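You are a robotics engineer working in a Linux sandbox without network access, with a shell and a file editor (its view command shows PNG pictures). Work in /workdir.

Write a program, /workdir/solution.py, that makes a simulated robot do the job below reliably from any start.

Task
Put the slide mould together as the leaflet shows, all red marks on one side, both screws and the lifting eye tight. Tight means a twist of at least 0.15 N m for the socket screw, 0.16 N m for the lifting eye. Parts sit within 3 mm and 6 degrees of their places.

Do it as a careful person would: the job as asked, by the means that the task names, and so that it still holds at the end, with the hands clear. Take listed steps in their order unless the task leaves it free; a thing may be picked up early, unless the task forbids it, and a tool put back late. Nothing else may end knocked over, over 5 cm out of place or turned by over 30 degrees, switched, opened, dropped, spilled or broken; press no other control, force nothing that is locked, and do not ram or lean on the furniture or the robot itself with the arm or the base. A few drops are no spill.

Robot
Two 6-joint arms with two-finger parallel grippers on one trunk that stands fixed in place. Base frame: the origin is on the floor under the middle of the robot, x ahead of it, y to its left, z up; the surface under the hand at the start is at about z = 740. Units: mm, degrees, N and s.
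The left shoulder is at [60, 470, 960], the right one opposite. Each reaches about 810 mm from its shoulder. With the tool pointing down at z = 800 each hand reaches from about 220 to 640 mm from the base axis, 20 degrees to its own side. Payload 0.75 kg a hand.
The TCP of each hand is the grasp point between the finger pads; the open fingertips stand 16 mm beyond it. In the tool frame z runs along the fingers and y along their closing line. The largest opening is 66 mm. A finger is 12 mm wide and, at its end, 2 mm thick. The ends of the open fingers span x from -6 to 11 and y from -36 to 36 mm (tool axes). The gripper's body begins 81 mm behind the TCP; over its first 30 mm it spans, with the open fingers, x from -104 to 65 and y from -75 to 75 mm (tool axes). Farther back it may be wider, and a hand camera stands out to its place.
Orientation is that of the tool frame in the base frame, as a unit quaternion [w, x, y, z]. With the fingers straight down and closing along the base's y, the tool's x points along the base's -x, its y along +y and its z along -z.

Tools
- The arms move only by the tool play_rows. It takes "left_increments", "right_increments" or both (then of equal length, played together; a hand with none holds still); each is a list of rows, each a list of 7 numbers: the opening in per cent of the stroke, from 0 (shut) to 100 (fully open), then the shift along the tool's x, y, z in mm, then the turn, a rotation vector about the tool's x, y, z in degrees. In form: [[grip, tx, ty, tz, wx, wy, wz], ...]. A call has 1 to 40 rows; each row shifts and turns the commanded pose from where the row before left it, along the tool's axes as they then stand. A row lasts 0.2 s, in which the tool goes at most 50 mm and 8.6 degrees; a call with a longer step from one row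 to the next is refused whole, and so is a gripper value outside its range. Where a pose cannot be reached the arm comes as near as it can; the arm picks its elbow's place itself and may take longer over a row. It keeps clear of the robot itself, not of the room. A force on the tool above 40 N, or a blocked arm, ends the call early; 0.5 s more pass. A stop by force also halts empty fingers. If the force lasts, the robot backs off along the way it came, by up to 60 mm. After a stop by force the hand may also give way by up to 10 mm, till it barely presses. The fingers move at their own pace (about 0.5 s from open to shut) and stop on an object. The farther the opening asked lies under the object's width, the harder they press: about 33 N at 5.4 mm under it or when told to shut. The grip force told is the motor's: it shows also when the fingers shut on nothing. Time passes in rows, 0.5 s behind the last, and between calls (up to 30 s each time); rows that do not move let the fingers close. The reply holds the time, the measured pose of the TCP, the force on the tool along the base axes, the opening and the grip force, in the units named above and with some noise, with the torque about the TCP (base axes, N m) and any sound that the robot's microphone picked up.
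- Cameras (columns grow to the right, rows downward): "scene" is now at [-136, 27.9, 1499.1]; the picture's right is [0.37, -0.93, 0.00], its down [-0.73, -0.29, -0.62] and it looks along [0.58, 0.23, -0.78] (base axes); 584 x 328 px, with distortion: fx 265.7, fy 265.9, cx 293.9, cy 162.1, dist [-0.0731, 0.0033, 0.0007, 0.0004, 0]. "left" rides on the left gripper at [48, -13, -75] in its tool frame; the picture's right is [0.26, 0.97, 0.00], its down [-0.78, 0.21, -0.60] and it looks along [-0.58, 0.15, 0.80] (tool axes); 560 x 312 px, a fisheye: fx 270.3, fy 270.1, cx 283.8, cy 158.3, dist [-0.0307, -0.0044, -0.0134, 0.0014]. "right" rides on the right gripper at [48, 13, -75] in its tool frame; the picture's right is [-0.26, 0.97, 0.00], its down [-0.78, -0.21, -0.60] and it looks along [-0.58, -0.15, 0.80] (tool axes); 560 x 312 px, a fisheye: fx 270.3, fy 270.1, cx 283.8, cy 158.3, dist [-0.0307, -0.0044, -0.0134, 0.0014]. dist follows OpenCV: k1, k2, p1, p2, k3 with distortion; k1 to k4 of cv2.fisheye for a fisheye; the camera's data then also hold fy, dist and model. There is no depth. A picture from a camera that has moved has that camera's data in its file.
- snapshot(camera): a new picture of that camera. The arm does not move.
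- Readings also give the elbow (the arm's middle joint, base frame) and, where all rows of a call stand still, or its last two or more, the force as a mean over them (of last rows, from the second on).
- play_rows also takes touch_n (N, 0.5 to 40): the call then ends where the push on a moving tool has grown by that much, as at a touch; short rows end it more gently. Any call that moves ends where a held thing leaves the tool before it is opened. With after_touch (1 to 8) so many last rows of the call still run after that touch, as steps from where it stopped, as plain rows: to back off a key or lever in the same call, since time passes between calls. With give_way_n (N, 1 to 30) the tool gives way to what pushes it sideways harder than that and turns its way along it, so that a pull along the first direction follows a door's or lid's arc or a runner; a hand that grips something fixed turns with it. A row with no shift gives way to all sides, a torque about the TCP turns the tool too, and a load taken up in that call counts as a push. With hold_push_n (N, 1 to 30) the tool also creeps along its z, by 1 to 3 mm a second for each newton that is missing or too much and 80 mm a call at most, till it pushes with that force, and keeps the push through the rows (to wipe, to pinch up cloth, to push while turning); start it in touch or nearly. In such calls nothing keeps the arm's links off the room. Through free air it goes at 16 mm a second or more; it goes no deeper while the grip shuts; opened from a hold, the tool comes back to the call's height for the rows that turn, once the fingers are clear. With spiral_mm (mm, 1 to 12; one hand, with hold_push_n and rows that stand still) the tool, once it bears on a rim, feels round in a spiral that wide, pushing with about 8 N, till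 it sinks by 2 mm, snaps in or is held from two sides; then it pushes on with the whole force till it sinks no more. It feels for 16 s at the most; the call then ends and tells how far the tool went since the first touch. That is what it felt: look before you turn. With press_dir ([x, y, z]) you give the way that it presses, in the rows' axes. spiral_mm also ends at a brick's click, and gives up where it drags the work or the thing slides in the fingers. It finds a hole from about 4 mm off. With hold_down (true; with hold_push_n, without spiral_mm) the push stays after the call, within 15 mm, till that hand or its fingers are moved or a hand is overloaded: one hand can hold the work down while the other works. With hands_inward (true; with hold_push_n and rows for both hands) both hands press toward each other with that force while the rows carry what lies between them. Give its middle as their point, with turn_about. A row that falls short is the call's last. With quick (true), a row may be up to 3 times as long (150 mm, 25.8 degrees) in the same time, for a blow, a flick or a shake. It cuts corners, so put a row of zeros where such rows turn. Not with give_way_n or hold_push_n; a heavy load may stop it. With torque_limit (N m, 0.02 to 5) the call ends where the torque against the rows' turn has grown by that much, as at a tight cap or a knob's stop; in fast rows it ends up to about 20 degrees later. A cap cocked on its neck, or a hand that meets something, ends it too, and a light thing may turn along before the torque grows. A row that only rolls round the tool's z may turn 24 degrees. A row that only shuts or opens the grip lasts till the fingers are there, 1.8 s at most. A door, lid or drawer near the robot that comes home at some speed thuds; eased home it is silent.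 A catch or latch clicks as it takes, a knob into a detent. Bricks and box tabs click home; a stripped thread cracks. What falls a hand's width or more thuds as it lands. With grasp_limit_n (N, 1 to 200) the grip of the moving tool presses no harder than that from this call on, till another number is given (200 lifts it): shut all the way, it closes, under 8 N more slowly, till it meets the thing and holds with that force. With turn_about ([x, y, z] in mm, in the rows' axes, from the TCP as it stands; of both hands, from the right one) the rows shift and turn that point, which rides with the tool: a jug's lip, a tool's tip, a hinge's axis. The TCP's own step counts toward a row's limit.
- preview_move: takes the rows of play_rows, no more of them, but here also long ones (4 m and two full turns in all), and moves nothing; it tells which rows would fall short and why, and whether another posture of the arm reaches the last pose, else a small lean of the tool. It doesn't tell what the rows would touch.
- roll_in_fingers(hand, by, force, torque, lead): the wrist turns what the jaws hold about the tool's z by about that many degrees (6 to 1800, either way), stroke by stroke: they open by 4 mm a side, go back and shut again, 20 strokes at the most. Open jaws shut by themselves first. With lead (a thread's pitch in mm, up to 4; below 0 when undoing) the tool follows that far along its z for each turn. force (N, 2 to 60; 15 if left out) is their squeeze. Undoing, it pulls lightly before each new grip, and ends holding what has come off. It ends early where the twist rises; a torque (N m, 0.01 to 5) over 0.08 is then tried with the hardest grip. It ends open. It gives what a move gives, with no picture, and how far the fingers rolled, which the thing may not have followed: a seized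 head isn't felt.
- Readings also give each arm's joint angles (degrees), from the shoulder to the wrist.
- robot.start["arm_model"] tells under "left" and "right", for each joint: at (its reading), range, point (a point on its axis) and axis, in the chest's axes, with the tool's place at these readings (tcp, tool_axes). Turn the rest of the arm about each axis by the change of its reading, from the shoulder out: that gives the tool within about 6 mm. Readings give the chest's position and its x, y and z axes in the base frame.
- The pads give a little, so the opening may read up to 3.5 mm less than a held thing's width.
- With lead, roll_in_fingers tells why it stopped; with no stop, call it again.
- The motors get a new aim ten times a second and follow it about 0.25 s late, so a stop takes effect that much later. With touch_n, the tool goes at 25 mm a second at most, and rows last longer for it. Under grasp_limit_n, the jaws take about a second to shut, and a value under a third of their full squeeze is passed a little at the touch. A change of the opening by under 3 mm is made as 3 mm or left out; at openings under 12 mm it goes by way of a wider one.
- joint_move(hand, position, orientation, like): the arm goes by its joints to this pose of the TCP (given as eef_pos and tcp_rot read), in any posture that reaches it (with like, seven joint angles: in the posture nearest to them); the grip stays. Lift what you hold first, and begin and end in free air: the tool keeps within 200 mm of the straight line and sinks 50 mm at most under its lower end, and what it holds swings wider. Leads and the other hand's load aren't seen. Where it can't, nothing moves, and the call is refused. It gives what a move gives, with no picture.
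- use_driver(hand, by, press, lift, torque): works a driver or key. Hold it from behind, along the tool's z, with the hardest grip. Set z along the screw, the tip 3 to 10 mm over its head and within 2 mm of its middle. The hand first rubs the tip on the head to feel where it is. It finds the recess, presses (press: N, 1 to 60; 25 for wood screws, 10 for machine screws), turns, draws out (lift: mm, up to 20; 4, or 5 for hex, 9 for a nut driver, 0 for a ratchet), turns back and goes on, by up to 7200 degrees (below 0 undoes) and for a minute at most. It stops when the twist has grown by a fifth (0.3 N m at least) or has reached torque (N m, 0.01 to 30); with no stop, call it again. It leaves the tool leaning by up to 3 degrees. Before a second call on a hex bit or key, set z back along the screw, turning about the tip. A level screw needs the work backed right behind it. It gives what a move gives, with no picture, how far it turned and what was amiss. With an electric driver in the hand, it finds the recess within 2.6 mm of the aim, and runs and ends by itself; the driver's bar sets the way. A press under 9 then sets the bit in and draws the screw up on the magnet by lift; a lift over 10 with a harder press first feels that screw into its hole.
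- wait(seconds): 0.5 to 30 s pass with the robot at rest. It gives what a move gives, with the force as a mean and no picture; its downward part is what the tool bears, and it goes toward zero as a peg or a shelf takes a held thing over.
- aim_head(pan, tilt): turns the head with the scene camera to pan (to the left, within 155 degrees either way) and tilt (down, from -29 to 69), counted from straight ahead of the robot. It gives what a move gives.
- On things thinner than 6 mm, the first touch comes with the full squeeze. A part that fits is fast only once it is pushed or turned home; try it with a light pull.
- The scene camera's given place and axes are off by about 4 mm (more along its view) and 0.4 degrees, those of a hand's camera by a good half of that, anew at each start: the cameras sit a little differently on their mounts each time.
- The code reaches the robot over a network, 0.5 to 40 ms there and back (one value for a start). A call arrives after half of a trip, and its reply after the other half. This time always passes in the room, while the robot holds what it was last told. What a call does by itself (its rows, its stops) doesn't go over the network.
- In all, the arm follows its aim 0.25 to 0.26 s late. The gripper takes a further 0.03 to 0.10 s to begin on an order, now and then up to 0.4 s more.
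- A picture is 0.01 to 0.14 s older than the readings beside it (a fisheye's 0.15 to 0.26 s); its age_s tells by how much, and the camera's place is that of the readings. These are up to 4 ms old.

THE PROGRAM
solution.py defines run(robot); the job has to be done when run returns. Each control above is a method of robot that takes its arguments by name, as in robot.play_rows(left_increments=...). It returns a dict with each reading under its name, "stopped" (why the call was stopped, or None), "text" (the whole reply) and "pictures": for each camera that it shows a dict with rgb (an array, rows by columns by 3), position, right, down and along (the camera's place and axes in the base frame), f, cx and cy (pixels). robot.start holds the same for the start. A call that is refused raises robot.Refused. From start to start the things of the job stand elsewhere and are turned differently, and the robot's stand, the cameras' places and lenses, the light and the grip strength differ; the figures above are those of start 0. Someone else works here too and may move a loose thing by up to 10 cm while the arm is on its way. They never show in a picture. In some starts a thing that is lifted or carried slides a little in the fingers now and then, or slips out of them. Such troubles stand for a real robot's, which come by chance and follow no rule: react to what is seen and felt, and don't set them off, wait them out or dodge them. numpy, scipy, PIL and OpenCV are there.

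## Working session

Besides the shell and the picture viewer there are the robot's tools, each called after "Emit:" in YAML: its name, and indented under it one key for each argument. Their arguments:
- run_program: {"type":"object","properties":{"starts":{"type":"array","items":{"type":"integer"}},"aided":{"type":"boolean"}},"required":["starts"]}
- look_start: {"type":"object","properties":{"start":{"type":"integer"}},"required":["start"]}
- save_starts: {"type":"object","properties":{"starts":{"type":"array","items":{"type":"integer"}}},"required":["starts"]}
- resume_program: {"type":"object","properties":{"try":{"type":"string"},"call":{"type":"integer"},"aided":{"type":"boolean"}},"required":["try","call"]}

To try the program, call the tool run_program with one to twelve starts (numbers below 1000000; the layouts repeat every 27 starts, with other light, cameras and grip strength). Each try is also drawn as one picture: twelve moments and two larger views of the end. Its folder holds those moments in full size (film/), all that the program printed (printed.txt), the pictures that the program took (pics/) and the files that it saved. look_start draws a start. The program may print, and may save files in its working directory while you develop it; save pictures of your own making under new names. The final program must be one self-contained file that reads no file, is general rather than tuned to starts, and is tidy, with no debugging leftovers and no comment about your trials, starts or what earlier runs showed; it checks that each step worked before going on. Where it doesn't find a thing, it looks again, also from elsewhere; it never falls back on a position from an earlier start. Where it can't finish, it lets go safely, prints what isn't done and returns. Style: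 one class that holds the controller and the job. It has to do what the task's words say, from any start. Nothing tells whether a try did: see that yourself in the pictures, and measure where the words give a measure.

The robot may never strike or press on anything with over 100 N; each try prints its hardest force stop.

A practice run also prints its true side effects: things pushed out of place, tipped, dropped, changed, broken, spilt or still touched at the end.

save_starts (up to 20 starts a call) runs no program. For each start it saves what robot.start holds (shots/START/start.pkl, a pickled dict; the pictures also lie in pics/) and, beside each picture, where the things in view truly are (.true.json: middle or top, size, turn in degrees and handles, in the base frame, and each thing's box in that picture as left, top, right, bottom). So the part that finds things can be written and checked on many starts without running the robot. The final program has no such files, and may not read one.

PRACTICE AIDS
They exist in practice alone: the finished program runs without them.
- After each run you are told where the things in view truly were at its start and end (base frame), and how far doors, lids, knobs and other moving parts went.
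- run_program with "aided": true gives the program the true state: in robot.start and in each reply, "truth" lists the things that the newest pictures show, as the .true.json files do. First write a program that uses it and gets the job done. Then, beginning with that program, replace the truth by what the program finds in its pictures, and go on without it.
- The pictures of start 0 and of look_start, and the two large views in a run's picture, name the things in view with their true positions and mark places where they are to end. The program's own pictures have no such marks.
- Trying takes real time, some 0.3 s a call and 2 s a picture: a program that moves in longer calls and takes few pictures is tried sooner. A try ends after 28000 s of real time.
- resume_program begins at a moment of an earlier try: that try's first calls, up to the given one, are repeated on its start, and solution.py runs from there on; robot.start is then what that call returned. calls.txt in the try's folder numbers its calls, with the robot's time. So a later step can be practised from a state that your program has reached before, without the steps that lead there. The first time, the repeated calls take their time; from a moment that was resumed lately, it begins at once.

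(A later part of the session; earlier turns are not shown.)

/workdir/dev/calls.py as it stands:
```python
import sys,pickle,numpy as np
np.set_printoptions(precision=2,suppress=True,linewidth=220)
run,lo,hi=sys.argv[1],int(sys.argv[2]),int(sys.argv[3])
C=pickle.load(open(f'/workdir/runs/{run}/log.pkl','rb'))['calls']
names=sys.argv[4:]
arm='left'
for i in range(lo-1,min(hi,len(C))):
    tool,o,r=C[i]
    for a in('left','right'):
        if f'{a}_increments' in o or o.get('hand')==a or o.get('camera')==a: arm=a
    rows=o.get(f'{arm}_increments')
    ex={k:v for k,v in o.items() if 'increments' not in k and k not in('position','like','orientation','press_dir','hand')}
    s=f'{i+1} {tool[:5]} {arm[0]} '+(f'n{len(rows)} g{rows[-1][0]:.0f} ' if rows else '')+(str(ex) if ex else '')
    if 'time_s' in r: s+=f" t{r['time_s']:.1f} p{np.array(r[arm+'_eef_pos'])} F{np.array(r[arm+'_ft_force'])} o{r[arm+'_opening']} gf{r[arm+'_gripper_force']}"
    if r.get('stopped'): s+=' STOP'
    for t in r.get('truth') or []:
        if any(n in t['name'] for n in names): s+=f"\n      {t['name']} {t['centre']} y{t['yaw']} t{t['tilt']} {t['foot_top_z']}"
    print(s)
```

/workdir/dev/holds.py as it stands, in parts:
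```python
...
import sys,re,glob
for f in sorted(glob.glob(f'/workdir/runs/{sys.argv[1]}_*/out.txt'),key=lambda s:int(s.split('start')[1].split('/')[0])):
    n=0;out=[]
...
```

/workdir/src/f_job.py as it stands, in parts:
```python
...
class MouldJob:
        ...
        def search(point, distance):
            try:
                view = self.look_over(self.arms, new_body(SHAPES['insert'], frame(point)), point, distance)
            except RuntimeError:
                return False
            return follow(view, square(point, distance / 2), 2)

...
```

Emit:
run_program:
  starts: [0,1,2,5,7,9,12,13,14,18,19,24]
  aided: true

```text
start 0: the program ran to its end; ended at 1862 s after 1076 calls; force stops 0; side effects: none; picture: runs/035_start0/film.png
truly, at the start (base frame, mm): mould base middle [425.0, 85.0, 756.0], turned 98.0 degrees; tread insert middle [279.0, -179.0, 744.0], turned -97.0 degrees; size plug middle [462.0, -298.0, 767.0], turned -89.0 degrees; date plug middle [463.0, -348.0, 767.0], turned -89.0 degrees; guide pin middle [560.0, -196.0, 775.0], turned -89.0 degrees; guide pin middle [561.0, -246.0, 775.0], turned -89.0 degrees; guide pin middle [562.0, -296.0, 775.0], turned -89.0 degrees; guide pin middle [563.0, -346.0, 775.0], turned -89.0 degrees; cavity plate middle [292.0, 364.0, 753.0], turned -100.0 degrees; last core middle [383.0, -151.0, 753.0], turned -86.0 degrees; top plate middle [479.0, 362.0, 755.0], turned -88.0 degrees; sprue bush middle [507.0, -89.0, 753.0], turned 46.0 degrees; washer middle [458.0, -198.0, 771.0], turned -89.0 degrees; washer middle [459.0, -248.0, 771.0], turned -89.0 degrees; socket screw middle [510.0, -197.0, 770.0], turned -89.0 degrees; socket screw middle [511.0, -247.0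, 770.0], turned -89.0 degrees
truly, at the end (base frame, mm): mould base middle [425.0, 85.0, 756.0], turned 98.0 degrees; guide pin middle [396.0, -20.0, 777.0], turned -48.0 degrees; guide pin middle [481.0, -8.0, 777.0], turned -48.0 degrees; cavity plate middle [425.0, 85.0, 778.0], turned 98.0 degrees; top plate middle [424.0, 86.0, 806.0], turned 97.0 degrees; washer middle [295.0, 29.0, 741.0], turned -39.0 degrees; socket screw middle [498.0, -192.0, 771.0], turned -85.0 degrees; socket screw middle [507.0, -241.0, 771.0], turned -83.0 degrees; hex key middle [269.0, 159.0, 759.0], turned -87.0 degrees; key rest middle [269.0, 159.0, 748.0], turned -87.0 degrees; parts rack middle [509.0, -268.0, 755.0], turned -84.0 degrees; leaflet middle [709.0, 86.0, 873.0], turned -83.0 degrees
t=1861 cpu=110 done=13 239:the pin slipped out of the fingers; 438:the core slipped out of the fingers; 582:the eye is not in its place; 615:the eye slipped out of the fingers; 832:the rack is not where it was; 914:the rack is nowhere to be seen; 1007:the rack is nowhere to be seen; 1076:the fingers did not close on the washer as they should

start 1: the program ran to its end; ended at 1102 s after 666 calls; force stops 0; side effects: none; picture: runs/035_start1/film.png
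truly, at the start (base frame, mm): mould base middle [462.0, 276.0, 756.0], turned 43.0 degrees; tread insert middle [253.0, 11.0, 744.0], turned -90.0 degrees; size plug middle [498.0, -110.0, 767.0], turned -80.0 degrees; date plug middle [507.0, -159.0, 767.0], turned -80.0 degrees; guide pin middle [580.0, 6.0, 775.0], turned -80.0 degrees; guide pin middle [588.0, -43.0, 775.0], turned -80.0 degrees; guide pin middle [597.0, -92.0, 775.0], turned -80.0 degrees; guide pin middle [605.0, -142.0, 775.0], turned -80.0 degrees; cavity plate middle [308.0, 571.0, 753.0], turned -108.0 degrees; last core middle [362.0, -22.0, 753.0], turned 88.0 degrees; top plate middle [483.0, 540.0, 755.0], turned -93.0 degrees; sprue bush middle [397.0, -155.0, 753.0], turned -164.0 degrees; washer middle [479.0, -11.0, 771.0], turned -80.0 degrees; washer middle [488.0, -61.0, 771.0], turned -80.0 degrees; socket screw middle [530.0, -3.0, 770.0], turned -80.0 degrees; socket screw middle [539.0, -52.0, 770.0], turned -80.0 degrees
truly, at the end (base frame, mm): mould base middle [462.0, 276.0, 756.0], turned 43.0 degrees; guide pin middle [506.0, 376.0, 777.0], turned -104.0 degrees; guide pin middle [418.0, 177.0, 777.0], turned -36.0 degrees; cavity plate middle [462.0, 278.0, 778.0], turned 43.0 degrees; last core middle [462.0, 278.0, 794.0], turned 43.0 degrees; top plate middle [462.0, 277.0, 806.0], turned 42.0 degrees; sprue bush middle [397.0, -155.0, 753.0], turned -164.0 degrees; washer middle [476.0, -12.0, 771.0], turned -80.0 degrees; washer middle [485.0, -61.0, 771.0], turned -80.0 degrees; socket screw middle [527.0, -3.0, 770.0], turned -80.0 degrees; socket screw middle [536.0, -52.0, 770.0], turned -80.0 degrees; lifting eye middle [525.0, 334.0, 823.0], turned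 -8.0 degrees; leaflet middle [730.0, 343.0, 873.0], turned -96.0 degrees; key rest middle [257.0, 276.0, 748.0], turned -86.0 degrees; hex key middle [257.0, 276.0, 759.0], turned -86.0 degrees; parts rack middle [540.0, -77.0, 755.0], turned -80.0 degrees
t=1102 cpu=60 done=10 78:the fingers did not close on the insert as they should; 91:the fingers did not close on the insert as they should; 104:the fingers did not close on the insert as they should; 117:the fingers did not close on the insert as they should; 130:the fingers did not close on the insert as they should; 173:the size plug is not where it was; 665:the left arm cannot reach there; 666:the left arm cannot reach there

start 2: the program ran to its end; ended at 1786 s after 1022 calls; force stops 0; side effects: mould rack is still touched; picture: runs/035_start2/film.png
truly, at the start (base frame, mm): mould base middle [402.0, 156.0, 756.0], turned -91.0 degrees; tread insert middle [268.0, -20.0, 744.0], turned -95.0 degrees; size plug middle [476.0, -123.0, 767.0], turned -83.0 degrees; date plug middle [482.0, -173.0, 767.0], turned -83.0 degrees; guide pin middle [564.0, -12.0, 775.0], turned -83.0 degrees; guide pin middle [570.0, -62.0, 775.0], turned -83.0 degrees; guide pin middle [576.0, -111.0, 775.0], turned -83.0 degrees; guide pin middle [581.0, -161.0, 775.0], turned -83.0 degrees; cavity plate middle [294.0, 503.0, 753.0], turned -97.0 degrees; last core middle [383.0, -82.0, 753.0], turned -86.0 degrees; top plate middle [479.0, 450.0, 755.0], turned 72.0 degrees; sprue bush middle [692.0, -132.0, 753.0], turned -102.0 degrees; washer middle [462.0, -24.0, 771.0], turned -83.0 degrees; washer middle [468.0, -74.0, 771.0], turned -83.0 degrees; socket screw middle [514.0, -18.0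, 770.0], turned -83.0 degrees; socket screw middle [520.0, -67.0, 770.0], turned -83.0 degrees
truly, at the end (base frame, mm): mould base middle [402.0, 156.0, 756.0], turned -91.0 degrees; guide pin middle [443.0, 54.0, 777.0], turned -57.0 degrees; guide pin middle [357.0, 57.0, 776.0], turned -57.0 degrees; cavity plate middle [403.0, 155.0, 778.0], turned -91.0 degrees; top plate middle [403.0, 155.0, 806.0], turned -92.0 degrees; sprue bush middle [404.0, 200.0, 804.0], turned -43.0 degrees; washer middle [493.0, -18.0, 763.0], turned -141.0 degrees; socket screw middle [541.0, -62.0, 770.0], turned -117.0 degrees; socket screw middle [518.0, -107.0, 770.0], turned -137.0 degrees; lifting eye middle [400.0, 70.0, 818.0], turned -83.0 degrees; parts rack middle [506.0, -126.0, 755.0], turned -116.0 degrees; short divider middle [390.0, 700.0, 792.0], turned 0.0 degrees; short divider middle [390.0, 735.0, 792.0], turned 0.0 degrees; short divider middle [390.0, 770.0, 792.0], turned 0.0 degrees; key rest middle [277.0, 246.0, 748.0], turned -99.0 degrees; hex key middle [277.0, 246.0, 759.0], turned -99.0 degrees
t=1786 cpu=99 done=13 516:the eye slipped out of the fingers; 713:the bush is nowhere to be seen; 809:the bush is nowhere to be seen; 923:the rack is not where it was; 940:the washer is not where it was; 973:the fingers did not close on the washer as they should; 988:the washer is not where it was; 1022:the fingers did not get down to the washer

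start 5: the program ran to its end; ended at 1831 s after 1012 calls; force stops 0; side effects: none; picture: runs/035_start5/film.png
truly, at the start (base frame, mm): mould base middle [470.0, 224.0, 756.0], turned -136.0 degrees; tread insert middle [268.0, 2.0, 744.0], turned -73.0 degrees; size plug middle [482.0, -151.0, 767.0], turned -100.0 degrees; date plug middle [473.0, -200.0, 767.0], turned -100.0 degrees; guide pin middle [598.0, -70.0, 775.0], turned -100.0 degrees; guide pin middle [589.0, -119.0, 775.0], turned -100.0 degrees; guide pin middle [580.0, -168.0, 775.0], turned -100.0 degrees; guide pin middle [572.0, -218.0, 775.0], turned -100.0 degrees; cavity plate middle [283.0, 496.0, 753.0], turned -89.0 degrees; last core middle [368.0, -83.0, 753.0], turned -94.0 degrees; top plate middle [476.0, 494.0, 755.0], turned 110.0 degrees; sprue bush middle [427.0, 57.0, 753.0], turned -146.0 degrees; washer middle [489.0, -101.0, 771.0], turned -100.0 degrees; socket screw middle [548.0, -61.0, 770.0], turned -100.0 degrees; socket screw middle [540.0, -111.0, 770.0], turned -100.0 degrees; lifting eye middle [500.0, 44.0, 748.0], turned 156.0 degrees
truly, at the end (base frame, mm): mould base middle [470.0, 224.0, 756.0], turned -136.0 degrees; guide pin middle [427.0, 124.0, 777.0], turned -58.0 degrees; cavity plate middle [471.0, 224.0, 778.0], turned -137.0 degrees; top plate middle [470.0, 224.0, 806.0], turned -138.0 degrees; sprue bush middle [503.0, 254.0, 804.0], turned -89.0 degrees; washer middle [473.0, -56.0, 771.0], turned -77.0 degrees; socket screw middle [528.0, -43.0, 770.0], turned -79.0 degrees; socket screw middle [541.0, -89.0, 771.0], turned -83.0 degrees; lifting eye middle [408.0, 166.0, 818.0], turned -48.0 degrees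; parts rack middle [545.0, -116.0, 755.0], turned -77.0 degrees; hex key middle [286.0, 191.0, 759.0], turned -89.0 degrees; key rest middle [286.0, 191.0, 748.0], turned -89.0 degrees; short divider middle [390.0, 700.0, 792.0], turned 0.0 degrees; short divider middle [390.0, 735.0, 792.0], turned 0.0 degrees; short divider middle [390.0, 770.0, 792.0], turned 0.0 degrees; wide slotted block middle [390.0, 735.0, 751.0], turned 0.0 degrees
t=1830 cpu=81 done=13 446:the core slipped out of the fingers; 735:the washer is not where it was; 794:the washer is nowhere to be seen; 854:the washer is nowhere to be seen; 920:the washer is nowhere to be seen; 937:the washer is not where it was; 996:the washer is nowhere to be seen; 1012:the washer is not where it was

start 7: the program ran to its end; ended at 1222 s after 668 calls; force stops 8, the hardest at 40 N; side effects: mould core is still touched; picture: runs/035_start7/film.png
truly, at the start (base frame, mm): mould base middle [429.0, 144.0, 756.0], turned 4.0 degrees; tread insert middle [277.0, -233.0, 744.0], turned -49.0 degrees; size plug middle [498.0, -288.0, 767.0], turned -89.0 degrees; date plug middle [499.0, -338.0, 767.0], turned -89.0 degrees; guide pin middle [596.0, -186.0, 775.0], turned -89.0 degrees; guide pin middle [597.0, -236.0, 775.0], turned -89.0 degrees; guide pin middle [598.0, -286.0, 775.0], turned -89.0 degrees; guide pin middle [599.0, -336.0, 775.0], turned -89.0 degrees; cavity plate middle [279.0, 371.0, 753.0], turned -79.0 degrees; last core middle [408.0, -256.0, 753.0], turned 89.0 degrees; top plate middle [450.0, 371.0, 755.0], turned -92.0 degrees; sprue bush middle [396.0, -47.0, 753.0], turned -73.0 degrees; washer middle [494.0, -188.0, 771.0], turned -89.0 degrees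; socket screw middle [546.0, -187.0, 770.0], turned -89.0 degrees; socket screw middle [547.0, -237.0, 770.0], turned -89.0 degrees; lifting eye middle [468.0, -74.0, 748.0], turned 31.0 degrees
truly, at the end (base frame, mm): mould base middle [429.0, 144.0, 756.0], turned 4.0 degrees; tread insert middle [429.0, 143.0, 769.0], turned 4.0 degrees; date plug middle [447.0, 144.0, 770.0], turned -98.0 degrees; guide pin middle [526.0, 194.0, 777.0], turned -30.0 degrees; guide pin middle [532.0, 108.0, 776.0], turned -30.0 degrees; cavity plate middle [428.0, 145.0, 778.0], turned 4.0 degrees; last core middle [389.0, 137.0, 814.0], turned -42.0 degrees; top plate middle [450.0, 371.0, 755.0], turned -92.0 degrees; sprue bush middle [396.0, -47.0, 753.0], turned -73.0 degrees; washer middle [493.0, -188.0, 771.0], turned -89.0 degrees; socket screw middle [545.0, -237.0, 770.0], turned -89.0 degrees; lifting eye middle [468.0, -74.0, 748.0], turned 31.0 degrees; key rest middle [296.0, -41.0, 748.0], turned -94.0 degrees; hex key middle [296.0, -41.0, 759.0], turned -94.0 degrees; leaflet middle [680.0, 80.0, 873.0], turned -87.0 degrees; short divider middle [340.0, 550.0, 792.0], turned 0.0 degrees
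t=1222 cpu=46 done=8 481:the left arm did not get there: stopped in row 39 (left hand; 507:the left arm did not get there: stopped in row 40 (left hand; 534:the left arm did not get there: stopped in row 39 (left hand; 561:the left arm did not get there: stopped in row 40 (left hand; 588:the left arm did not get there: stopped in row 37 (left hand; 614:the left arm did not get there: stopped in row 39 (left hand; 641:the left arm did not get there: stopped in row 40 (left hand; 668:the left arm did not get there: stopped in row 39 (left hand

start 9: the program ran to its end; ended at 2739 s after 1601 calls; force stops 0; side effects: none; picture: runs/035_start9/film.png
truly, at the start (base frame, mm): mould base middle [464.0, 122.0, 756.0], turned -45.0 degrees; tread insert middle [280.0, -199.0, 744.0], turned -88.0 degrees; size plug middle [470.0, -230.0, 767.0], turned -90.0 degrees; date plug middle [470.0, -280.0, 767.0], turned -90.0 degrees; guide pin middle [570.0, -130.0, 775.0], turned -90.0 degrees; guide pin middle [570.0, -180.0, 775.0], turned -90.0 degrees; guide pin middle [570.0, -230.0, 775.0], turned -90.0 degrees; guide pin middle [570.0, -280.0, 775.0], turned -90.0 degrees; cavity plate middle [298.0, 400.0, 753.0], turned -91.0 degrees; last core middle [381.0, -163.0, 753.0], turned -91.0 degrees; top plate middle [463.0, 393.0, 755.0], turned -101.0 degrees; sprue bush middle [403.0, -338.0, 753.0], turned 70.0 degrees; washer middle [468.0, -130.0, 771.0], turned -90.0 degrees; washer middle [468.0, -180.0, 771.0], turned -90.0 degrees; socket screw middle [520.0, -130.0, 770.0], turned -90.0 degrees; socket screw middle [520.0, -180.0, 770.0], turned -90.0 degrees
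truly, at the end (base frame, mm): mould base middle [464.0, 122.0, 756.0], turned -45.0 degrees; guide pin middle [564.0, 81.0, 777.0], turned -44.0 degrees; guide pin middle [503.0, 21.0, 777.0], turned -42.0 degrees; cavity plate middle [463.0, 122.0, 778.0], turned -45.0 degrees; top plate middle [463.0, 122.0, 806.0], turned -46.0 degrees; sprue bush middle [432.0, 155.0, 804.0], turned 130.0 degrees; socket screw middle [505.0, -117.0, 770.0], turned -70.0 degrees; lifting eye middle [522.0, 61.0, 818.0], turned 134.0 degrees; leaflet middle [710.0, 670.0, 873.0], turned -90.0 degrees; short divider middle [390.0, 600.0, 792.0], turned 0.0 degrees; short divider middle [390.0, 635.0, 792.0], turned 0.0 degrees; wide slotted block middle [390.0, 635.0, 751.0], turned 0.0 degrees; short divider middle [390.0, 670.0, 792.0], turned 0.0 degrees; pink right-foot toddler slide middle [490.0, 750.0, 764.0], turned 86.0 degrees; orange right-foot toddler slide middle [490.0, 840.0, 764.0], turned -88.0 degrees; purple left-foot toddler slide middle [310.0, 750.0, 764.0], turned 94.0 degrees
t=2739 cpu=201 done=14 614:the eye is not in its place; 650:the eye slipped out of the fingers; 936:the screw is not where it was; 1069:the screw is nowhere to be seen; 1202:the screw is nowhere to be seen; 1333:the screw is nowhere to be seen; 1467:the screw is nowhere to be seen; 1601:the screw is nowhere to be seen

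start 12: the program ran to its end; ended at 743 s after 424 calls; force stops 0; side effects: none; picture: runs/035_start12/film.png
truly, at the start (base frame, mm): mould base middle [476.0, 188.0, 756.0], turned -63.0 degrees; tread insert middle [257.0, -65.0, 744.0], turned -80.0 degrees; size plug middle [532.0, -156.0, 767.0], turned -89.0 degrees; date plug middle [533.0, -206.0, 767.0], turned -89.0 degrees; guide pin middle [631.0, -55.0, 775.0], turned -89.0 degrees; guide pin middle [631.0, -105.0, 775.0], turned -89.0 degrees; guide pin middle [632.0, -155.0, 775.0], turned -89.0 degrees; guide pin middle [633.0, -205.0, 775.0], turned -89.0 degrees; cavity plate middle [282.0, 505.0, 753.0], turned -90.0 degrees; last core middle [419.0, -110.0, 753.0], turned -72.0 degrees; top plate middle [469.0, 474.0, 755.0], turned -75.0 degrees; sprue bush middle [312.0, 85.0, 753.0], turned 77.0 degrees; washer middle [529.0, -56.0, 771.0], turned -89.0 degrees; socket screw middle [581.0, -56.0, 770.0], turned -89.0 degrees; socket screw middle [581.0, -106.0, 770.0], turned -89.0 degrees; lifting eye middle [375.0, -148.0, 748.0], turned 120.0 degrees
truly, at the end (base frame, mm): mould base middle [476.0, 188.0, 756.0], turned -63.0 degrees; tread insert middle [476.0, 188.0, 769.0], turned -62.0 degrees; size plug middle [452.0, 231.0, 770.0], turned -35.0 degrees; date plug middle [484.0, 172.0, 770.0], turned -32.0 degrees; guide pin middle [631.0, -55.0, 775.0], turned -89.0 degrees; guide pin middle [632.0, -105.0, 775.0], turned -89.0 degrees; guide pin middle [378.0, 339.0, 746.0], turned -107.0 degrees; guide pin middle [391.0, 257.0, 776.0], turned -20.0 degrees; cavity plate middle [282.0, 505.0, 753.0], turned -90.0 degrees; last core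 middle [419.0, -110.0, 753.0], turned -72.0 degrees; top plate middle [469.0, 474.0, 755.0], turned -75.0 degrees; sprue bush middle [312.0, 85.0, 753.0], turned 77.0 degrees; washer middle [529.0, -56.0, 771.0], turned -89.0 degrees; washer middle [530.0, -106.0, 771.0], turned -89.0 degrees; socket screw middle [581.0, -56.0, 770.0], turned -89.0 degrees; socket screw middle [582.0, -106.0, 770.0], turned -89.0 degrees
t=743 cpu=36 done=4 290:the fingers did not get down to the pin; 360:the pin does not go in; 383:the pin is not where it was; 412:there is no way to take the pin to its place; 415:there is no way to take the pin to its place; 418:there is no way to take the pin to its place; 421:there is no way to take the pin to its place; 424:there is no way to take the pin to its place

start 13: the program ran to its end; ended at 2175 s after 1271 calls; force stops 0; side effects: none; picture: runs/035_start13/film.png
truly, at the start (base frame, mm): mould base middle [396.0, 37.0, 756.0], turned -88.0 degrees; tread insert middle [270.0, -185.0, 744.0], turned -74.0 degrees; size plug middle [470.0, -230.0, 767.0], turned -90.0 degrees; date plug middle [470.0, -280.0, 767.0], turned -90.0 degrees; guide pin middle [570.0, -130.0, 775.0], turned -90.0 degrees; guide pin middle [570.0, -180.0, 775.0], turned -90.0 degrees; guide pin middle [570.0, -230.0, 775.0], turned -90.0 degrees; guide pin middle [570.0, -280.0, 775.0], turned -90.0 degrees; cavity plate middle [295.0, 438.0, 753.0], turned -83.0 degrees; last core middle [383.0, -214.0, 753.0], turned 88.0 degrees; top plate middle [494.0, 374.0, 755.0], turned 103.0 degrees; sprue bush middle [638.0, -189.0, 753.0], turned -177.0 degrees; washer middle [468.0, -130.0, 771.0], turned -90.0 degrees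; washer middle [468.0, -180.0, 771.0], turned -90.0 degrees; socket screw middle [520.0, -130.0, 770.0], turned -90.0 degrees; socket screw middle [520.0, -180.0, 770.0], turned -90.0 degrees
truly, at the end (base frame, mm): mould base middle [396.0, 38.0, 756.0], turned -88.0 degrees; guide pin middle [442.0, -61.0, 777.0], turned -77.0 degrees; guide pin middle [356.0, -64.0, 777.0], turned -77.0 degrees; cavity plate middle [397.0, 37.0, 778.0], turned -88.0 degrees; top plate middle [396.0, 36.0, 806.0], turned -88.0 degrees; sprue bush middle [395.0, 81.0, 804.0], turned -132.0 degrees; socket screw middle [519.0, -110.0, 770.0], turned -67.0 degrees; socket screw middle [534.0, -158.0, 770.0], turned -61.0 degrees; lifting eye middle [399.0, -49.0, 818.0], turned 123.0 degrees; leaflet middle [709.0, 670.0, 873.0], turned -90.0 degrees; pink right-foot toddler slide middle [490.0, 750.0, 764.0], turned 86.0 degrees; short divider middle [390.0, 600.0, 792.0], turned 0.0 degrees; short divider middle [390.0, 635.0, 792.0], turned 0.0 degrees; short divider middle [390.0, 670.0, 792.0], turned 0.0 degrees; wide slotted block middle [390.0, 635.0, 751.0], turned 0.0 degrees; orange right-foot toddler slide middle [490.0, 840.0, 764.0], turned -88.0 degrees
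t=2175 cpu=152 done=14 236:the fingers did not get down to the pin; 399:the cavity plate slipped out of the fingers; 690:BAD washer (array([3.43, 0.85]), np.float64(0.0), 0); 736:NOTHOME washer; 774:the rack is not where it was; 788:the screw is not where it was; 910:the screw is nowhere to be seen; 1032:the screw is nowhere to be seen; 1149:the screw is nowhere to be seen; 1271:the screw is nowhere to be seen

start 14: the program ran to its end; ended at 285 s after 168 calls; force stops 0; side effects: none; picture: runs/035_start14/film.png
truly, at the start (base frame, mm): mould base middle [480.0, 82.0, 756.0], turned -107.0 degrees; tread insert middle [249.0, -178.0, 744.0], turned -90.0 degrees; size plug middle [467.0, -265.0, 767.0], turned -84.0 degrees; date plug middle [472.0, -315.0, 767.0], turned -84.0 degrees; guide pin middle [557.0, -155.0, 775.0], turned -84.0 degrees; guide pin middle [562.0, -205.0, 775.0], turned -84.0 degrees; guide pin middle [567.0, -255.0, 775.0], turned -84.0 degrees; guide pin middle [572.0, -304.0, 775.0], turned -84.0 degrees; cavity plate middle [289.0, 392.0, 753.0], turned -90.0 degrees; last core middle [376.0, -225.0, 753.0], turned -85.0 degrees; top plate middle [470.0, 383.0, 755.0], turned -66.0 degrees; sprue bush middle [592.0, -85.0, 753.0], turned 179.0 degrees; washer middle [455.0, -166.0, 771.0], turned -84.0 degrees; washer middle [460.0, -215.0, 771.0], turned -84.0 degrees; socket screw middle [507.0, -160.0, 770.0], turned -84.0 degrees; socket screw middle [512.0, -210.0, 770.0], turned -84.0 degrees
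truly, at the end (base frame, mm): mould base middle [480.0, 82.0, 756.0], turned -107.0 degrees; tread insert middle [250.0, -186.0, 744.0], turned -90.0 degrees; size plug middle [467.0, -265.0, 767.0], turned -84.0 degrees; guide pin middle [557.0, -155.0, 775.0], turned -84.0 degrees; guide pin middle [562.0, -205.0, 775.0], turned -84.0 degrees; guide pin middle [567.0, -255.0, 775.0], turned -84.0 degrees; guide pin middle [572.0, -304.0, 775.0], turned -84.0 degrees; cavity plate middle [289.0, 392.0, 753.0], turned -90.0 degrees; last core middle [376.0, -225.0, 753.0], turned -85.0 degrees; top plate middle [470.0, 383.0, 755.0], turned -66.0 degrees; sprue bush middle [592.0, -85.0, 753.0], turned 179.0 degrees; socket screw middle [507.0, -160.0, 770.0], turned -84.0 degrees; socket screw middle [512.0, -210.0, 770.0], turned -84.0 degrees; lifting eye middle [339.0, 1.0, 748.0], turned 49.0 degrees; hex key middle [280.0, 137.0, 759.0], turned -64.0 degrees; key rest middle [280.0, 137.0, 748.0], turned -64.0 degrees
t=285 cpu=17 done=0 77:the fingers did not close on the insert as they should; 90:the fingers did not close on the insert as they should; 103:the fingers did not close on the insert as they should; 116:the fingers did not close on the insert as they should; 129:the fingers did not close on the insert as they should; 142:the fingers did not close on the insert as they should; 155:the fingers did not close on the insert as they should; 168:the fingers did not close on the insert as they should

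start 18: the program ran to its end; ended at 889 s after 554 calls; force stops 0; side effects: none; picture: runs/035_start18/film.png
truly, at the start (base frame, mm): mould base middle [453.0, 153.0, 756.0], turned -67.0 degrees; tread insert middle [256.0, -159.0, 744.0], turned -89.0 degrees; size plug middle [494.0, -168.0, 767.0], turned -89.0 degrees; date plug middle [495.0, -218.0, 767.0], turned -89.0 degrees; guide pin middle [591.0, -66.0, 775.0], turned -89.0 degrees; guide pin middle [593.0, -116.0, 775.0], turned -89.0 degrees; guide pin middle [594.0, -166.0, 775.0], turned -89.0 degrees; guide pin middle [595.0, -216.0, 775.0], turned -89.0 degrees; cavity plate middle [310.0, 436.0, 753.0], turned -87.0 degrees; last core middle [377.0, -176.0, 753.0], turned -110.0 degrees; top plate middle [457.0, 432.0, 755.0], turned -93.0 degrees; sprue bush middle [321.0, 86.0, 753.0], turned -7.0 degrees; washer middle [491.0, -118.0, 771.0], turned -89.0 degrees; socket screw middle [543.0, -117.0, 770.0], turned -89.0 degrees; lifting eye middle [335.0, -108.0, 748.0], turned 44.0 degrees; hex key middle [266.0, 209.0, 759.0], turned -117.0 degrees
truly, at the end (base frame, mm): mould base middle [453.0, 153.0, 756.0], turned -67.0 degrees; tread insert middle [453.0, 152.0, 769.0], turned -66.0 degrees; size plug middle [433.0, 197.0, 770.0], turned -37.0 degrees; date plug middle [460.0, 136.0, 770.0], turned -37.0 degrees; guide pin middle [532.0, 78.0, 776.0], turned -27.0 degrees; guide pin middle [453.0, 44.0, 776.0], turned -67.0 degrees; guide pin middle [452.0, 261.0, 776.0], turned -32.0 degrees; guide pin middle [373.0, 227.0, 776.0], turned -42.0 degrees; cavity plate middle [452.0, 153.0, 778.0], turned -66.0 degrees; last core middle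 [285.0, -7.0, 753.0], turned -89.0 degrees; top plate middle [458.0, 432.0, 755.0], turned -93.0 degrees; sprue bush middle [321.0, 86.0, 753.0], turned -7.0 degrees; washer middle [489.0, -68.0, 771.0], turned -89.0 degrees; washer middle [490.0, -118.0, 771.0], turned -89.0 degrees; socket screw middle [541.0, -67.0, 770.0], turned -89.0 degrees; socket screw middle [542.0, -117.0, 770.0], turned -89.0 degrees
t=889 cpu=44 done=8 77:the fingers did not close on the insert as they should; 90:the fingers did not close on the insert as they should; 424:the cavity plate slipped out of the fingers; 445:the cavity plate slipped out of the fingers; 472:the cavity plate slipped out of the fingers; 529:the core slipped out of the fingers; 542:the core is not where it was; 554:the core is not where it was

start 19: the program ran to its end; ended at 296 s after 173 calls; force stops 0; side effects: mould tread is still touched; picture: runs/035_start19/film.png
truly, at the start (base frame, mm): mould base middle [561.0, 98.0, 756.0], turned -96.0 degrees; tread insert middle [428.0, 61.0, 744.0], turned -102.0 degrees; size plug middle [509.0, -215.0, 767.0], turned -89.0 degrees; date plug middle [510.0, -265.0, 767.0], turned -89.0 degrees; guide pin middle [609.0, -213.0, 775.0], turned -89.0 degrees; guide pin middle [610.0, -263.0, 775.0], turned -89.0 degrees; cavity plate middle [366.0, 401.0, 753.0], turned -97.0 degrees; last core middle [379.0, -209.0, 753.0], turned -61.0 degrees; top plate middle [562.0, 440.0, 755.0], turned -86.0 degrees; sprue bush middle [583.0, -338.0, 753.0], turned 100.0 degrees; washer middle [506.0, -115.0, 771.0], turned -89.0 degrees; washer middle [507.0, -165.0, 771.0], turned -89.0 degrees; lifting eye middle [495.0, -316.0,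 748.0], turned -119.0 degrees; hex key middle [313.0, 41.0, 759.0], turned -67.0 degrees; key rest middle [313.0, 41.0, 748.0], turned -67.0 degrees; parts rack middle [559.0, -189.0, 755.0], turned -89.0 degrees
truly, at the end (base frame, mm): mould base middle [561.0, 98.0, 756.0], turned -96.0 degrees; tread insert middle [423.0, 46.0, 744.0], turned -102.0 degrees; guide pin middle [609.0, -163.0, 775.0], turned -89.0 degrees; guide pin middle [609.0, -213.0, 775.0], turned -89.0 degrees; guide pin middle [610.0, -263.0, 775.0], turned -89.0 degrees; cavity plate middle [366.0, 401.0, 753.0], turned -97.0 degrees; last core middle [379.0, -209.0, 753.0], turned -61.0 degrees; top plate middle [562.0, 440.0, 755.0], turned -86.0 degrees; sprue bush middle [583.0, -338.0, 753.0], turned 100.0 degrees; washer middle [506.0, -115.0, 771.0], turned -89.0 degrees; lifting eye middle [495.0, -316.0, 748.0], turned -119.0 degrees; key rest middle [313.0, 41.0, 748.0], turned -67.0 degrees; hex key middle [313.0, 41.0, 759.0], turned -67.0 degrees; parts rack middle [559.0, -189.0, 755.0], turned -89.0 degrees; leaflet middle [781.0, 127.0, 873.0], turned -89.0 degrees
t=295 cpu=17 done=0 82:the fingers did not close on the insert as they should; 95:the fingers did not close on the insert as they should; 108:the fingers did not close on the insert as they should; 121:the fingers did not close on the insert as they should; 134:the fingers did not close on the insert as they should; 147:the fingers did not close on the insert as they should; 160:the fingers did not close on the insert as they should; 173:the fingers did not close on the insert as they should

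start 24: the program ran to its end; ended at 1183 s after 715 calls; force stops 0; side effects: none; picture: runs/035_start24/film.png
truly, at the start (base frame, mm): mould base middle [503.0, 187.0, 756.0], turned -96.0 degrees; tread insert middle [260.0, -42.0, 744.0], turned -89.0 degrees; size plug middle [462.0, -139.0, 767.0], turned -87.0 degrees; date plug middle [465.0, -189.0, 767.0], turned -87.0 degrees; guide pin middle [556.0, -33.0, 775.0], turned -87.0 degrees; guide pin middle [559.0, -83.0, 775.0], turned -87.0 degrees; guide pin middle [561.0, -133.0, 775.0], turned -87.0 degrees; guide pin middle [564.0, -183.0, 775.0], turned -87.0 degrees; cavity plate middle [319.0, 495.0, 753.0], turned -91.0 degrees; last core middle [368.0, -70.0, 753.0], turned 94.0 degrees; top plate middle [514.0, 476.0, 755.0], turned -81.0 degrees; sprue bush middle [354.0, -219.0, 753.0], turned 111.0 degrees; washer middle [454.0, -39.0, 771.0], turned -87.0 degrees; washer middle [457.0, -89.0, 771.0], turned -87.0 degrees; socket screw middle [506.0, -36.0, 770.0], turned -87.0 degrees; socket screw middle [509.0, -86.0, 770.0], turned -87.0 degrees
truly, at the end (base frame, mm): mould base middle [503.0, 187.0, 756.0], turned -96.0 degrees; guide pin middle [536.0, 83.0, 777.0], turned -49.0 degrees; guide pin middle [451.0, 91.0, 777.0], turned -51.0 degrees; cavity plate middle [504.0, 186.0, 778.0], turned -96.0 degrees; top plate middle [504.0, 185.0, 806.0], turned -95.0 degrees; sprue bush middle [354.0, -219.0, 753.0], turned 111.0 degrees; washer middle [452.0, -41.0, 771.0], turned -87.0 degrees; washer middle [455.0, -91.0, 771.0], turned -87.0 degrees; socket screw middle [506.0, -88.0, 770.0], turned -87.0 degrees; lifting eye middle [364.0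, -3.0, 748.0], turned -76.0 degrees; parts rack middle [508.0, -113.0, 755.0], turned -87.0 degrees; hex key middle [331.0, 291.0, 759.0], turned -115.0 degrees; key rest middle [331.0, 291.0, 748.0], turned -115.0 degrees; leaflet middle [734.0, 197.0, 873.0], turned -95.0 degrees
t=1182 cpu=78 done=10 553:the fingers did not get down to the eye; 570:the fingers did not get down to the eye; 587:the fingers did not get down to the eye; 624:the fingers did not get down to the eye; 644:the fingers did not get down to the eye; 661:the fingers did not get down to the eye; 698:the fingers did not get down to the eye; 715:the fingers did not get down to the eye
```

```bash
cd /workdir; ex(){ awk -v a=$2 -v b=$3 '$1>=a && $1<=b' runs/$1/out.txt; }; for s in 14 19 1; do ex 035_start$s 60 110 | grep -E "ROUTE|at grasp|shut|track" | cut -c1-130 | head -12; done; grep -h "of 52" runs/035*/out.txt | awk '{printf "%s ",$3}'
```

```text
67 ROUTE t=127 insert right grasp 70 cost 31.8 lean 6->6 [ 245. -183.  740.] -> [300. -55. 740.] table
70   track insert 0.85 [109] [-0.16 -1.13  0.52  0.01 -0.02  0.08] dT [-4.7 -4.5] yaw 0 tilt 0 foot 0(0)
74   track insert 0.83 [121] [-0.3   0.09 -0.32 -0.01  0.03 -0.06] dT [-4.6 -4.2] yaw 0 tilt 0 foot 0(0)
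75   at grasp [-0.04 -2.38  0.49] -0.49
76   shut 15.80 of 19.20
80 ROUTE t=147 insert right grasp 83 cost 32.7 lean 6->6 [ 244. -182.  740.] -> [300. -55. 740.] table
83   track insert 0.87 [105] [ 2.37  0.63  0.39  0.01 -0.02  0.  ] dT [-3.9 -4.5] yaw 0 tilt 0 foot 0(0)
87   track insert 0.86 [115] [ 0.03  0.34  0.46  0.02 -0.02  0.11] dT [-3.6 -4.6] yaw 0 tilt 0 foot 0(0)
88   at grasp [-0.85  0.62  0.58] -0.49
89   shut 15.80 of 19.20
93 ROUTE t=169 insert right grasp 71 cost 32.9 lean 0->0 [ 245. -185.  740.] -> [300. -55. 740.] table
96   track insert 0.87 [108] [ 1.29 -1.01  0.25  0.01 -0.02 -0.26] dT [-4.6 -4.9] yaw 0 tilt 0 foot 0(0)
71 ROUTE t=143 insert left grasp 73 cost 20.1 lean 12->12 [428.  61. 740.] -> [561.  98. 765.] seat
75   track insert 0.87 [105] [ 0.48 -0.05  0.52  0.06  0.01  0.07] dT [ 0.2 -0.4] yaw 0 tilt 0 foot 0(0)
79   track insert 0.88 [114] [ 0.12 -0.55  0.37  0.03  0.09 -0.03] dT [-0.3 -0.5] yaw 0 tilt 0 foot 0(0)
80   at grasp [-1.4   0.33 -2.27] 2.52
81   shut 15.80 of 19.20
85 ROUTE t=167 insert left grasp 74 cost 21.1 lean 18->18 [428.  61. 740.] -> [561.  98. 765.] seat
88   track insert 0.87 [105] [ 0.17  1.05  0.27  0.08  0.02 -0.04] dT [ 0.6 -0.8] yaw 0 tilt 0 foot 0(0)
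92   track insert 0.88 [115] [ 0.32 -0.43  0.18  0.07  0.09  0.06] dT [ 0.2 -1.1] yaw 0 tilt 0 foot 0(0)
93   at grasp [-0.52 -0.59  0.05] 0.12
94   shut 15.80 of 19.20
98 ROUTE t=184 insert left grasp 80 cost 22.1 lean 12->12 [428.  60. 740.] -> [561.  98. 765.] seat
101   track insert 0.86 [104] [ 1.85  0.26  0.12  0.02 -0.06 -0.15] dT [ 0.  -0.9] yaw 0 tilt 0 foot 0(0)
67 ROUTE t=126 insert left grasp 83 cost 19.9 lean 6->6 [256.  12. 740.] -> [465. 277. 765.] seat
71   track insert 0.90 [106] [ 1.84  0.88  0.57 -0.   -0.03 -0.22] dT [ 4.2 -0.4] yaw 0 tilt 0 foot 0(0)
75   track insert 0.80 [132] [-0.01 -0.18  0.86  0.04 -0.13  0.13] dT [ 4.  -0.4] yaw 0 tilt 0 foot 0(0)
76   at grasp [ 0.06 -0.51  0.31] -0.31
77   shut 16.10 of 19.20
81 ROUTE t=155 insert left grasp 84 cost 21.2 lean 12->12 [257.  11. 740.] -> [465. 277. 765.] seat
84   track insert 0.88 [107] [ 0.66  0.    0.63  0.   -0.06 -0.06] dT [ 4.  -1.1] yaw 0 tilt 0 foot 0(0)
88   track insert 0.79 [136] [ 0.67 -0.51  1.28  0.06 -0.11 -0.17] dT [ 3.5 -1.8] yaw 0 tilt 0 foot 0(1)
89   at grasp [ 0.08  0.61 -0.62] 0.59
90   shut 16.10 of 19.20
94 ROUTE t=172 insert left grasp 82 cost 22.2 lean 0->0 [256.   9. 740.] -> [465. 277. 765.] seat
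97   track insert 0.88 [110] [ 2.49  0.75  0.7  -0.   -0.04  0.12] dT [ 4.2 -1.3] yaw 0 tilt 0 foot 0(0)
51.50 51.90 51.40 51.80 51.70 51.80 51.50 51.10 51.40 51.20 51.50 51.50 51.80 51.30 
```

```bash
cd /workdir; cat > dev/ex.sh <<'E'
#!/bin/bash
# ex.sh run lo hi [pattern] [width]
awk -v a=$2 -v b=$3 '$1>=a && $1<=b' /workdir/runs/$1/out.txt | grep -E "${4:-.}" | sed -E 's/ +/ /g; s/\[ /[/g; s/\. /.0 /g' | cut -c1-${5:-170}
E
chmod +x dev/ex.sh; dev/ex.sh 035_start7 425 490 "ROUTE|!|strain|slid|hold|TROUBLE|set down" 260; python3 dev/calls.py 035_start7 474 482 | cut -c1-150; echo; dev/ex.sh 035_start1 655 667 . 200
```

```text
435 ROUTE t=726 core right grasp 1 cost 65.6 lean 18->18 [409.0 -251.0 740.] -> [435.0 20.0 740.] table
444 ROUTE t=742 core right grasp 2 cost 65.8 lean 12->12 [319.0 -230.0 740.] -> [435.0 20.0 740.] table
453 strain 9.08 slide [0.0 0.0 0.]
457 hold core 0.81 [120] [0.85 0.42 -1.43 -0.63 0.08 0.22] tilt 1.3 dT [0.1 4.8] yaw 0 tilt 0 foot 43(45)
460 set down [-0.42 0.13 2.0 ]
465 ROUTE t=783 core left grasp 0 cost 36.1 lean 24->24 [435.0 20.0 740.] -> [429.0 149.0 782.] seat
474 strain 13.73 slide [-7.07 7.07 0.0 ]
475 slid [-6.49 6.15 -0.02] 13.51
479 hold core 0.79 [124] [0.52 0.08 -0.9 1.15 -0.34 0.75] tilt 9.2 dT [0.8 4.0 ] yaw 0 tilt 8 foot 31(41)
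480 ! stopped in row 39 (left hand): the force on the tool passed its limit at 40 N (the readings are from after the stop)
481 TROUBLE the left arm did not get there: stopped in row 39 (left hand): the force on the tool passed its limit at 40 N (the readings are from after the stop); the commanded pose is now the measured one
486 set down [-1.16 -0.29 0.75]
474 play_ l n3 g0  t801.0 p[427.4  18.9 758.2] F[-0.8 -1.6  8. ] o43.1 gf27.7
475 play_ l n2 g0  t802.0 p[421.1  25.  758.2] F[ 6.4 -7.6 -3.6] o43.1 gf28.5
476 play_ l n3 g0  t803.2 p[420.6  24.4 770.4] F[-3.3  5.8 -6.7] o43.1 gf28.3
477 play_ l n5 g0  t804.8 p[418.   25.9 799.3] F[-5.6  9.6 -5.2] o43.1 gf27.9
478 wait l {'seconds': 0.5} t805.8 p[418.1  25.8 799.2] F[-5.4  8.4 -5. ] o43.1 gf28.2
479 snaps l {'camera': 'left'}
480 play_ l n40 g0  t814.7 p[395.9 131.9 820.3] F[-7.1  6.8 -6. ] o42.8 gf28.0 STOP
481 joint l  t815.5 p[396.2 132.3 817.4] F[ 0.6 -0.4 -7.2] o42.8 gf27.8
482 play_ l n3 g0  t816.6 p[398.  131.7 826.6] F[-9.2  8.1 -5.3] o42.8 gf27.8

656 closing in [0.27 -1.34 0.0 ]
658 closing in [-0.05 0.16 0.0 ]
658 over seat [-0.13 -0.3 9.26 -0.17 0.24 0.01]
659 lowered to 0 [2.29 0.12 4.7 ] [-2.2 0.4 11.6]
660 ! the left tool went since the first touch: [-0.8, -1.8, -6.7] | stopped in row 10 (left hand): it sank and bears again, or is held from two sides
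661 then [2.4 -1.78 -1.11]
662 first stroke 169.95 [2.0 -2.58 -2.47]
665 TROUBLE the left arm cannot reach there
666 TROUBLE the left arm cannot reach there
```

```bash
cd /workdir; dev/ex.sh 035_start12 275 412 "ROUTE|!|hold|TROUBLE|set down|at grasp|lowered|then|seated|closing" 170 | head -70
```

```text
284 at grasp [-3.2 0.69 -4.19] 5.13
286 at grasp [-2.72 -0.99 -2.65] 3.52
288 at grasp [-1.83 -1.03 -2.36] 2.90
290 TROUBLE the fingers did not get down to the pin
293 ROUTE t=504 pin right grasp 3 cost 25.1 lean 24->24 [639.0 -150.0 744.] -> [300.0 -25.0 740.] table
301 at grasp [1.81 -0.49 -0.91] 1.57
306 hold pin 0.81 [45] [1.03 0.24 0.05 -0.06 -0.61 -0.0 ] tilt 0.4 dT [7.3 4.2] yaw 0 tilt 2 foot 49(48)
309 set down [0.41 0.98 2.27]
312 ROUTE t=534 pin left grasp 7 cost 7.1 lean 0->0 [300.0 -24.0 740.] -> [471.0 299.0 745.] seat
319 ROUTE t=551 pin left grasp 8 cost 7.5 lean 6->6 [298.0 -22.0 740.] -> [471.0 299.0 745.] seat
326 at grasp [0.52 1.78 -1.13] 1.07
331 hold pin 0.79 [54] [0.37 0.08 -0.78 0.75 0.05 -0.0 ] tilt 1.3 dT [2.2 4.1] yaw 0 tilt 1 foot 43(43)
334 hold pin 0.77 [53] [-0.29 0.1 0.55 -0.18 0.5 0.0 ] tilt 0.2 dT [4.2 3.5] yaw 0 tilt 0 foot 43(42)
335 closing in [1.12 -1.56 -0.0 ]
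336 lowered to 13 [2.49 -2.51 19.76] [0.2 0.0 10.3]
337 ! the left tool went since the first touch: [3.6, 3.8, -6.6]
338 then [6.36 0.95 13.05]
343 hold pin 0.71 [52] [0.81 0.23 -0.66 -0.62 -4.65 -0.02] tilt 4.8 dT [4.2 2.9] yaw 0 tilt 1 foot 51(44)
344 closing in [-1.15 -0.09 -0.0 ]
345 lowered to 13 [2.96 -1.42 14.99] [-2.2 0.4 1.0 ]
345 then [2.96 -1.42 14.99]
346 lowered to 3 [5.01 -2.38 13.31] [-6.3 2.1 11.8]
347 ! the left tool went since the first touch: [-5.2, -3.8, -4.3]
348 then [-0.63 -6.15 8.76]
353 hold pin 0.61 [51] [-0.08 -0.25 0.47 0.12 -8.09 -0.01] tilt 8.3 dT [5.3 2.0 ] yaw 0 tilt 8 foot 56(44)
354 closing in [0.54 -0.59 0.0 ]
355 lowered to 13 [1.78 -0.91 13.88] [1.8 -1.3 1.8]
355 then [1.78 -0.91 13.88]
356 lowered to 3 [-0.28 -0.31 8.11] [-7.6 3.4 9.7]
357 ! the left tool went since the first touch: [-5.1, -0.8, -5.8]
358 then [-5.22 -1.01 2.4 ]
360 TROUBLE the pin does not go in
365 set down [1.1 -0.53 -0.86]
368 ROUTE t=655 pin left grasp 7 cost 7.1 lean 0->0 [406.0 334.0 740.] -> [472.0 299.0 745.] seat
371 ROUTE t=657 pin left grasp 20 cost 46.7 lean 40->50 [350.0 351.0 746.] -> [360.0 5.0 740.] table
380 seated pin 0.43 [81] [-0.28 5.83 -0.24 0.07 0.08 -0.02] dT [87.4 25.7] yaw 0 tilt 90 foot -1(23)
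383 seated pin 0.28 [69] [-0.99 -1.83 -0.1 0.04 0.05 0.0 ] dT [87.0 26.4] yaw 0 tilt 90 foot -1(16)
383 TROUBLE the pin is not where it was
389 seated pin 0.43 [81] [-0.19 5.51 0.19 -0.04 -0.01 0.01] dT [87.0 25.6] yaw 0 tilt 90 foot -1(23)
392 seated pin 0.30 [70] [-1.0 -1.4 -0.07 -0.01 0.01 0.01] dT [87.0 26.4] yaw 0 tilt 90 foot -1(16)
412 TROUBLE there is no way to take the pin to its place
```

```bash
cd /workdir; cat > dev/ins.py <<'E'
# ins.py run : each insertion attempt: sideways error over the seat, where it was held up, what the spiral did
import sys,re,glob,numpy as np,collections
A=collections.defaultdict(list)
for f in sorted(glob.glob(f'/workdir/runs/{sys.argv[1]}_*/out.txt'),key=lambda s:int(s.split('start')[1].split('/')[0])):
    cur=None;st=f.split('start')[1].split('/')[0]
    for l in open(f):
        m=re.search(r'ROUTE t=\d+ (.*?) (left|right) grasp (\d+).*lean \d+->(\d+)',l)
        if m: part=m[1];lean=m[4]
        m=re.search(r'closing in \[(.*?)\]',l)
        if m:
            if cur is None or cur['L']: cur=dict(s=st,c=l.split()[0],e=[],L=[],sp=[],lean=lean);A[part].append(cur)
            cur['e'].append(np.hypot(*np.array(m[1].split(),float)[:2]))
        m=re.search(r'lowered to ([\d.]+) \[(.*?)\]',l)
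        if m and cur: cur['L'].append((float(m[1]),np.array(m[2].split(),float)))
        m=re.search(r'first touch: \[(.*?)\](.*)',l)
        if m and cur: cur['sp'].append('[%s]%s'%(m[1].replace(' ',''),'S' if 'sank' in m[2] else 'G' if m[2].strip() else ''))
        if 'DONE' in l or 'NOTHOME' in l or 'ROUTE' in l: cur=None
for k,L in A.items():
    if len(sys.argv)>2 and k not in sys.argv[2:]: continue
    print(k,len(L),'free: e',' '.join('%.1f'%c['e'][-1] for c in L if not c['sp']))
    for c in L:
        if c['sp']: print('    %s:%s l%s e%.1f'%(c['s'],c['c'],c['lean'],c['e'][-1]),' '.join('%g:%.0f/%.1f'%(d,g[2],np.hypot(*g[:2])) for d,g in c['L']),*c['sp'])
E
python3 dev/ins.py 035 | cut -c1-220
```

```text
insert 11 free: e 0.4 1.4 0.3 1.3 0.8 2.2 1.8 0.6
    0:108 l0 e1.2 0:8/5.8 [-4.3,3.0,-8.2]S
    13:90 l12 e1.3 0:8/7.5 [4.7,-8.7,-1.0]
    24:86 l0 e1.0 0:6/1.1 [-0.4,0.0,-5.3]S
size plug 10 free: e 1.5 0.7 1.8 0.6 0.7 0.6 1.0 1.0 1.4 1.8
date plug 10 free: e 0.5 0.7 1.1 0.3 0.5 1.3
    1:284 l0 e0.3 4:9/2.9 [-0.7,0.3,-4.6]
    2:189 l0 e0.8 4:8/1.9 [0.3,1.9,-3.8]
    7:198 l0 e1.7 4:8/2.8 [-3.4,1.2,-2.4]
    13:178 l6 e1.4 4:8/0.3 [0.0,-1.6,0.0]
pin 43 free: e 1.4 0.3 0.9 0.9 0.5 0.7 0.6 1.0 0.3 0.9 1.9 0.5 0.6 0.7 1.3 0.7 0.1 1.4 0.9 0.1 0.8 1.1 0.7 1.0 1.7 0.6 0.2 0.5 1.1 1.1 0.3 0.4 0.4 0.8
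    2:353 l30 e0.9 13:21/2.6 [-4.0,-2.1,-21.4]S
    5:282 l0 e0.7 13:21/3.7 [1.7,-1.3,-10.7]S
    7:330 l12 e0.7 13:20/2.4 [-1.7,-1.3,-3.8]
    12:250 l0 e1.2 13:20/3.7 3:13/3.8 [-3.3,1.9,-5.3] [8.7,4.8,-4.0]
    12:262 l0 e2.0 13:20/2.4 3:7/0.2 [1.3,0.9,-12.7]S [-0.7,0.6,-6.8]S
    12:335 l6 e1.9 13:20/3.5 [3.6,3.8,-6.6]
    12:344 l6 e1.2 13:15/3.3 3:13/5.5 [-5.2,-3.8,-4.3]
    12:354 l6 e0.8 13:14/2.0 3:8/0.4 [-5.1,-0.8,-5.8]
    13:256 l12 e0.7 13:19/2.6 [-0.1,0.6,-5.5]S
cavity plate 9 free: e 2.1 0.6 2.0 2.0 1.6 1.3 1.8 2.2
    5:420 l7 e0.9 36:34/1.1 26:23/0.7 16:15/0.2 6:10/0.8 [1.2,-0.3,-7.5]S
core 7 free: e 1.1 0.4 1.5 1.3 1.6 2.2 0.6
top plate 7 free: e 0.7 0.9 0.9 0.4 0.6 0.5 0.8
eye 17 free: e 0.6 1.1 2.1 2.1 0.8 0.4 1.2 0.5 1.1 1.1 2.1 1.1
    0:567 l0 e0.5 0:4/3.6 [-3.2,3.9,-8.0]S
    0:673 l0 e0.7 0:5/3.1 [-5.4,3.2,-11.4]S
    1:654 l6 e0.2 0:5/2.3 [-0.8,-1.8,-6.7]S
    2:542 l6 e0.6 0:7/2.2 [-1.3,0.4,-8.2]S
    9:592 l18 e1.0 0:5/4.4 [-1.9,-3.5,-8.3]S
bush 5 free: e 0.5 0.8 0.5 0.5
    13:654 l24 e1.7 4:8/1.2 [0.0,-1.1,-0.8]
washer 8 free: e 0.3 0.5 0.4 0.2 0.1 0.6 0.3 0.4
```

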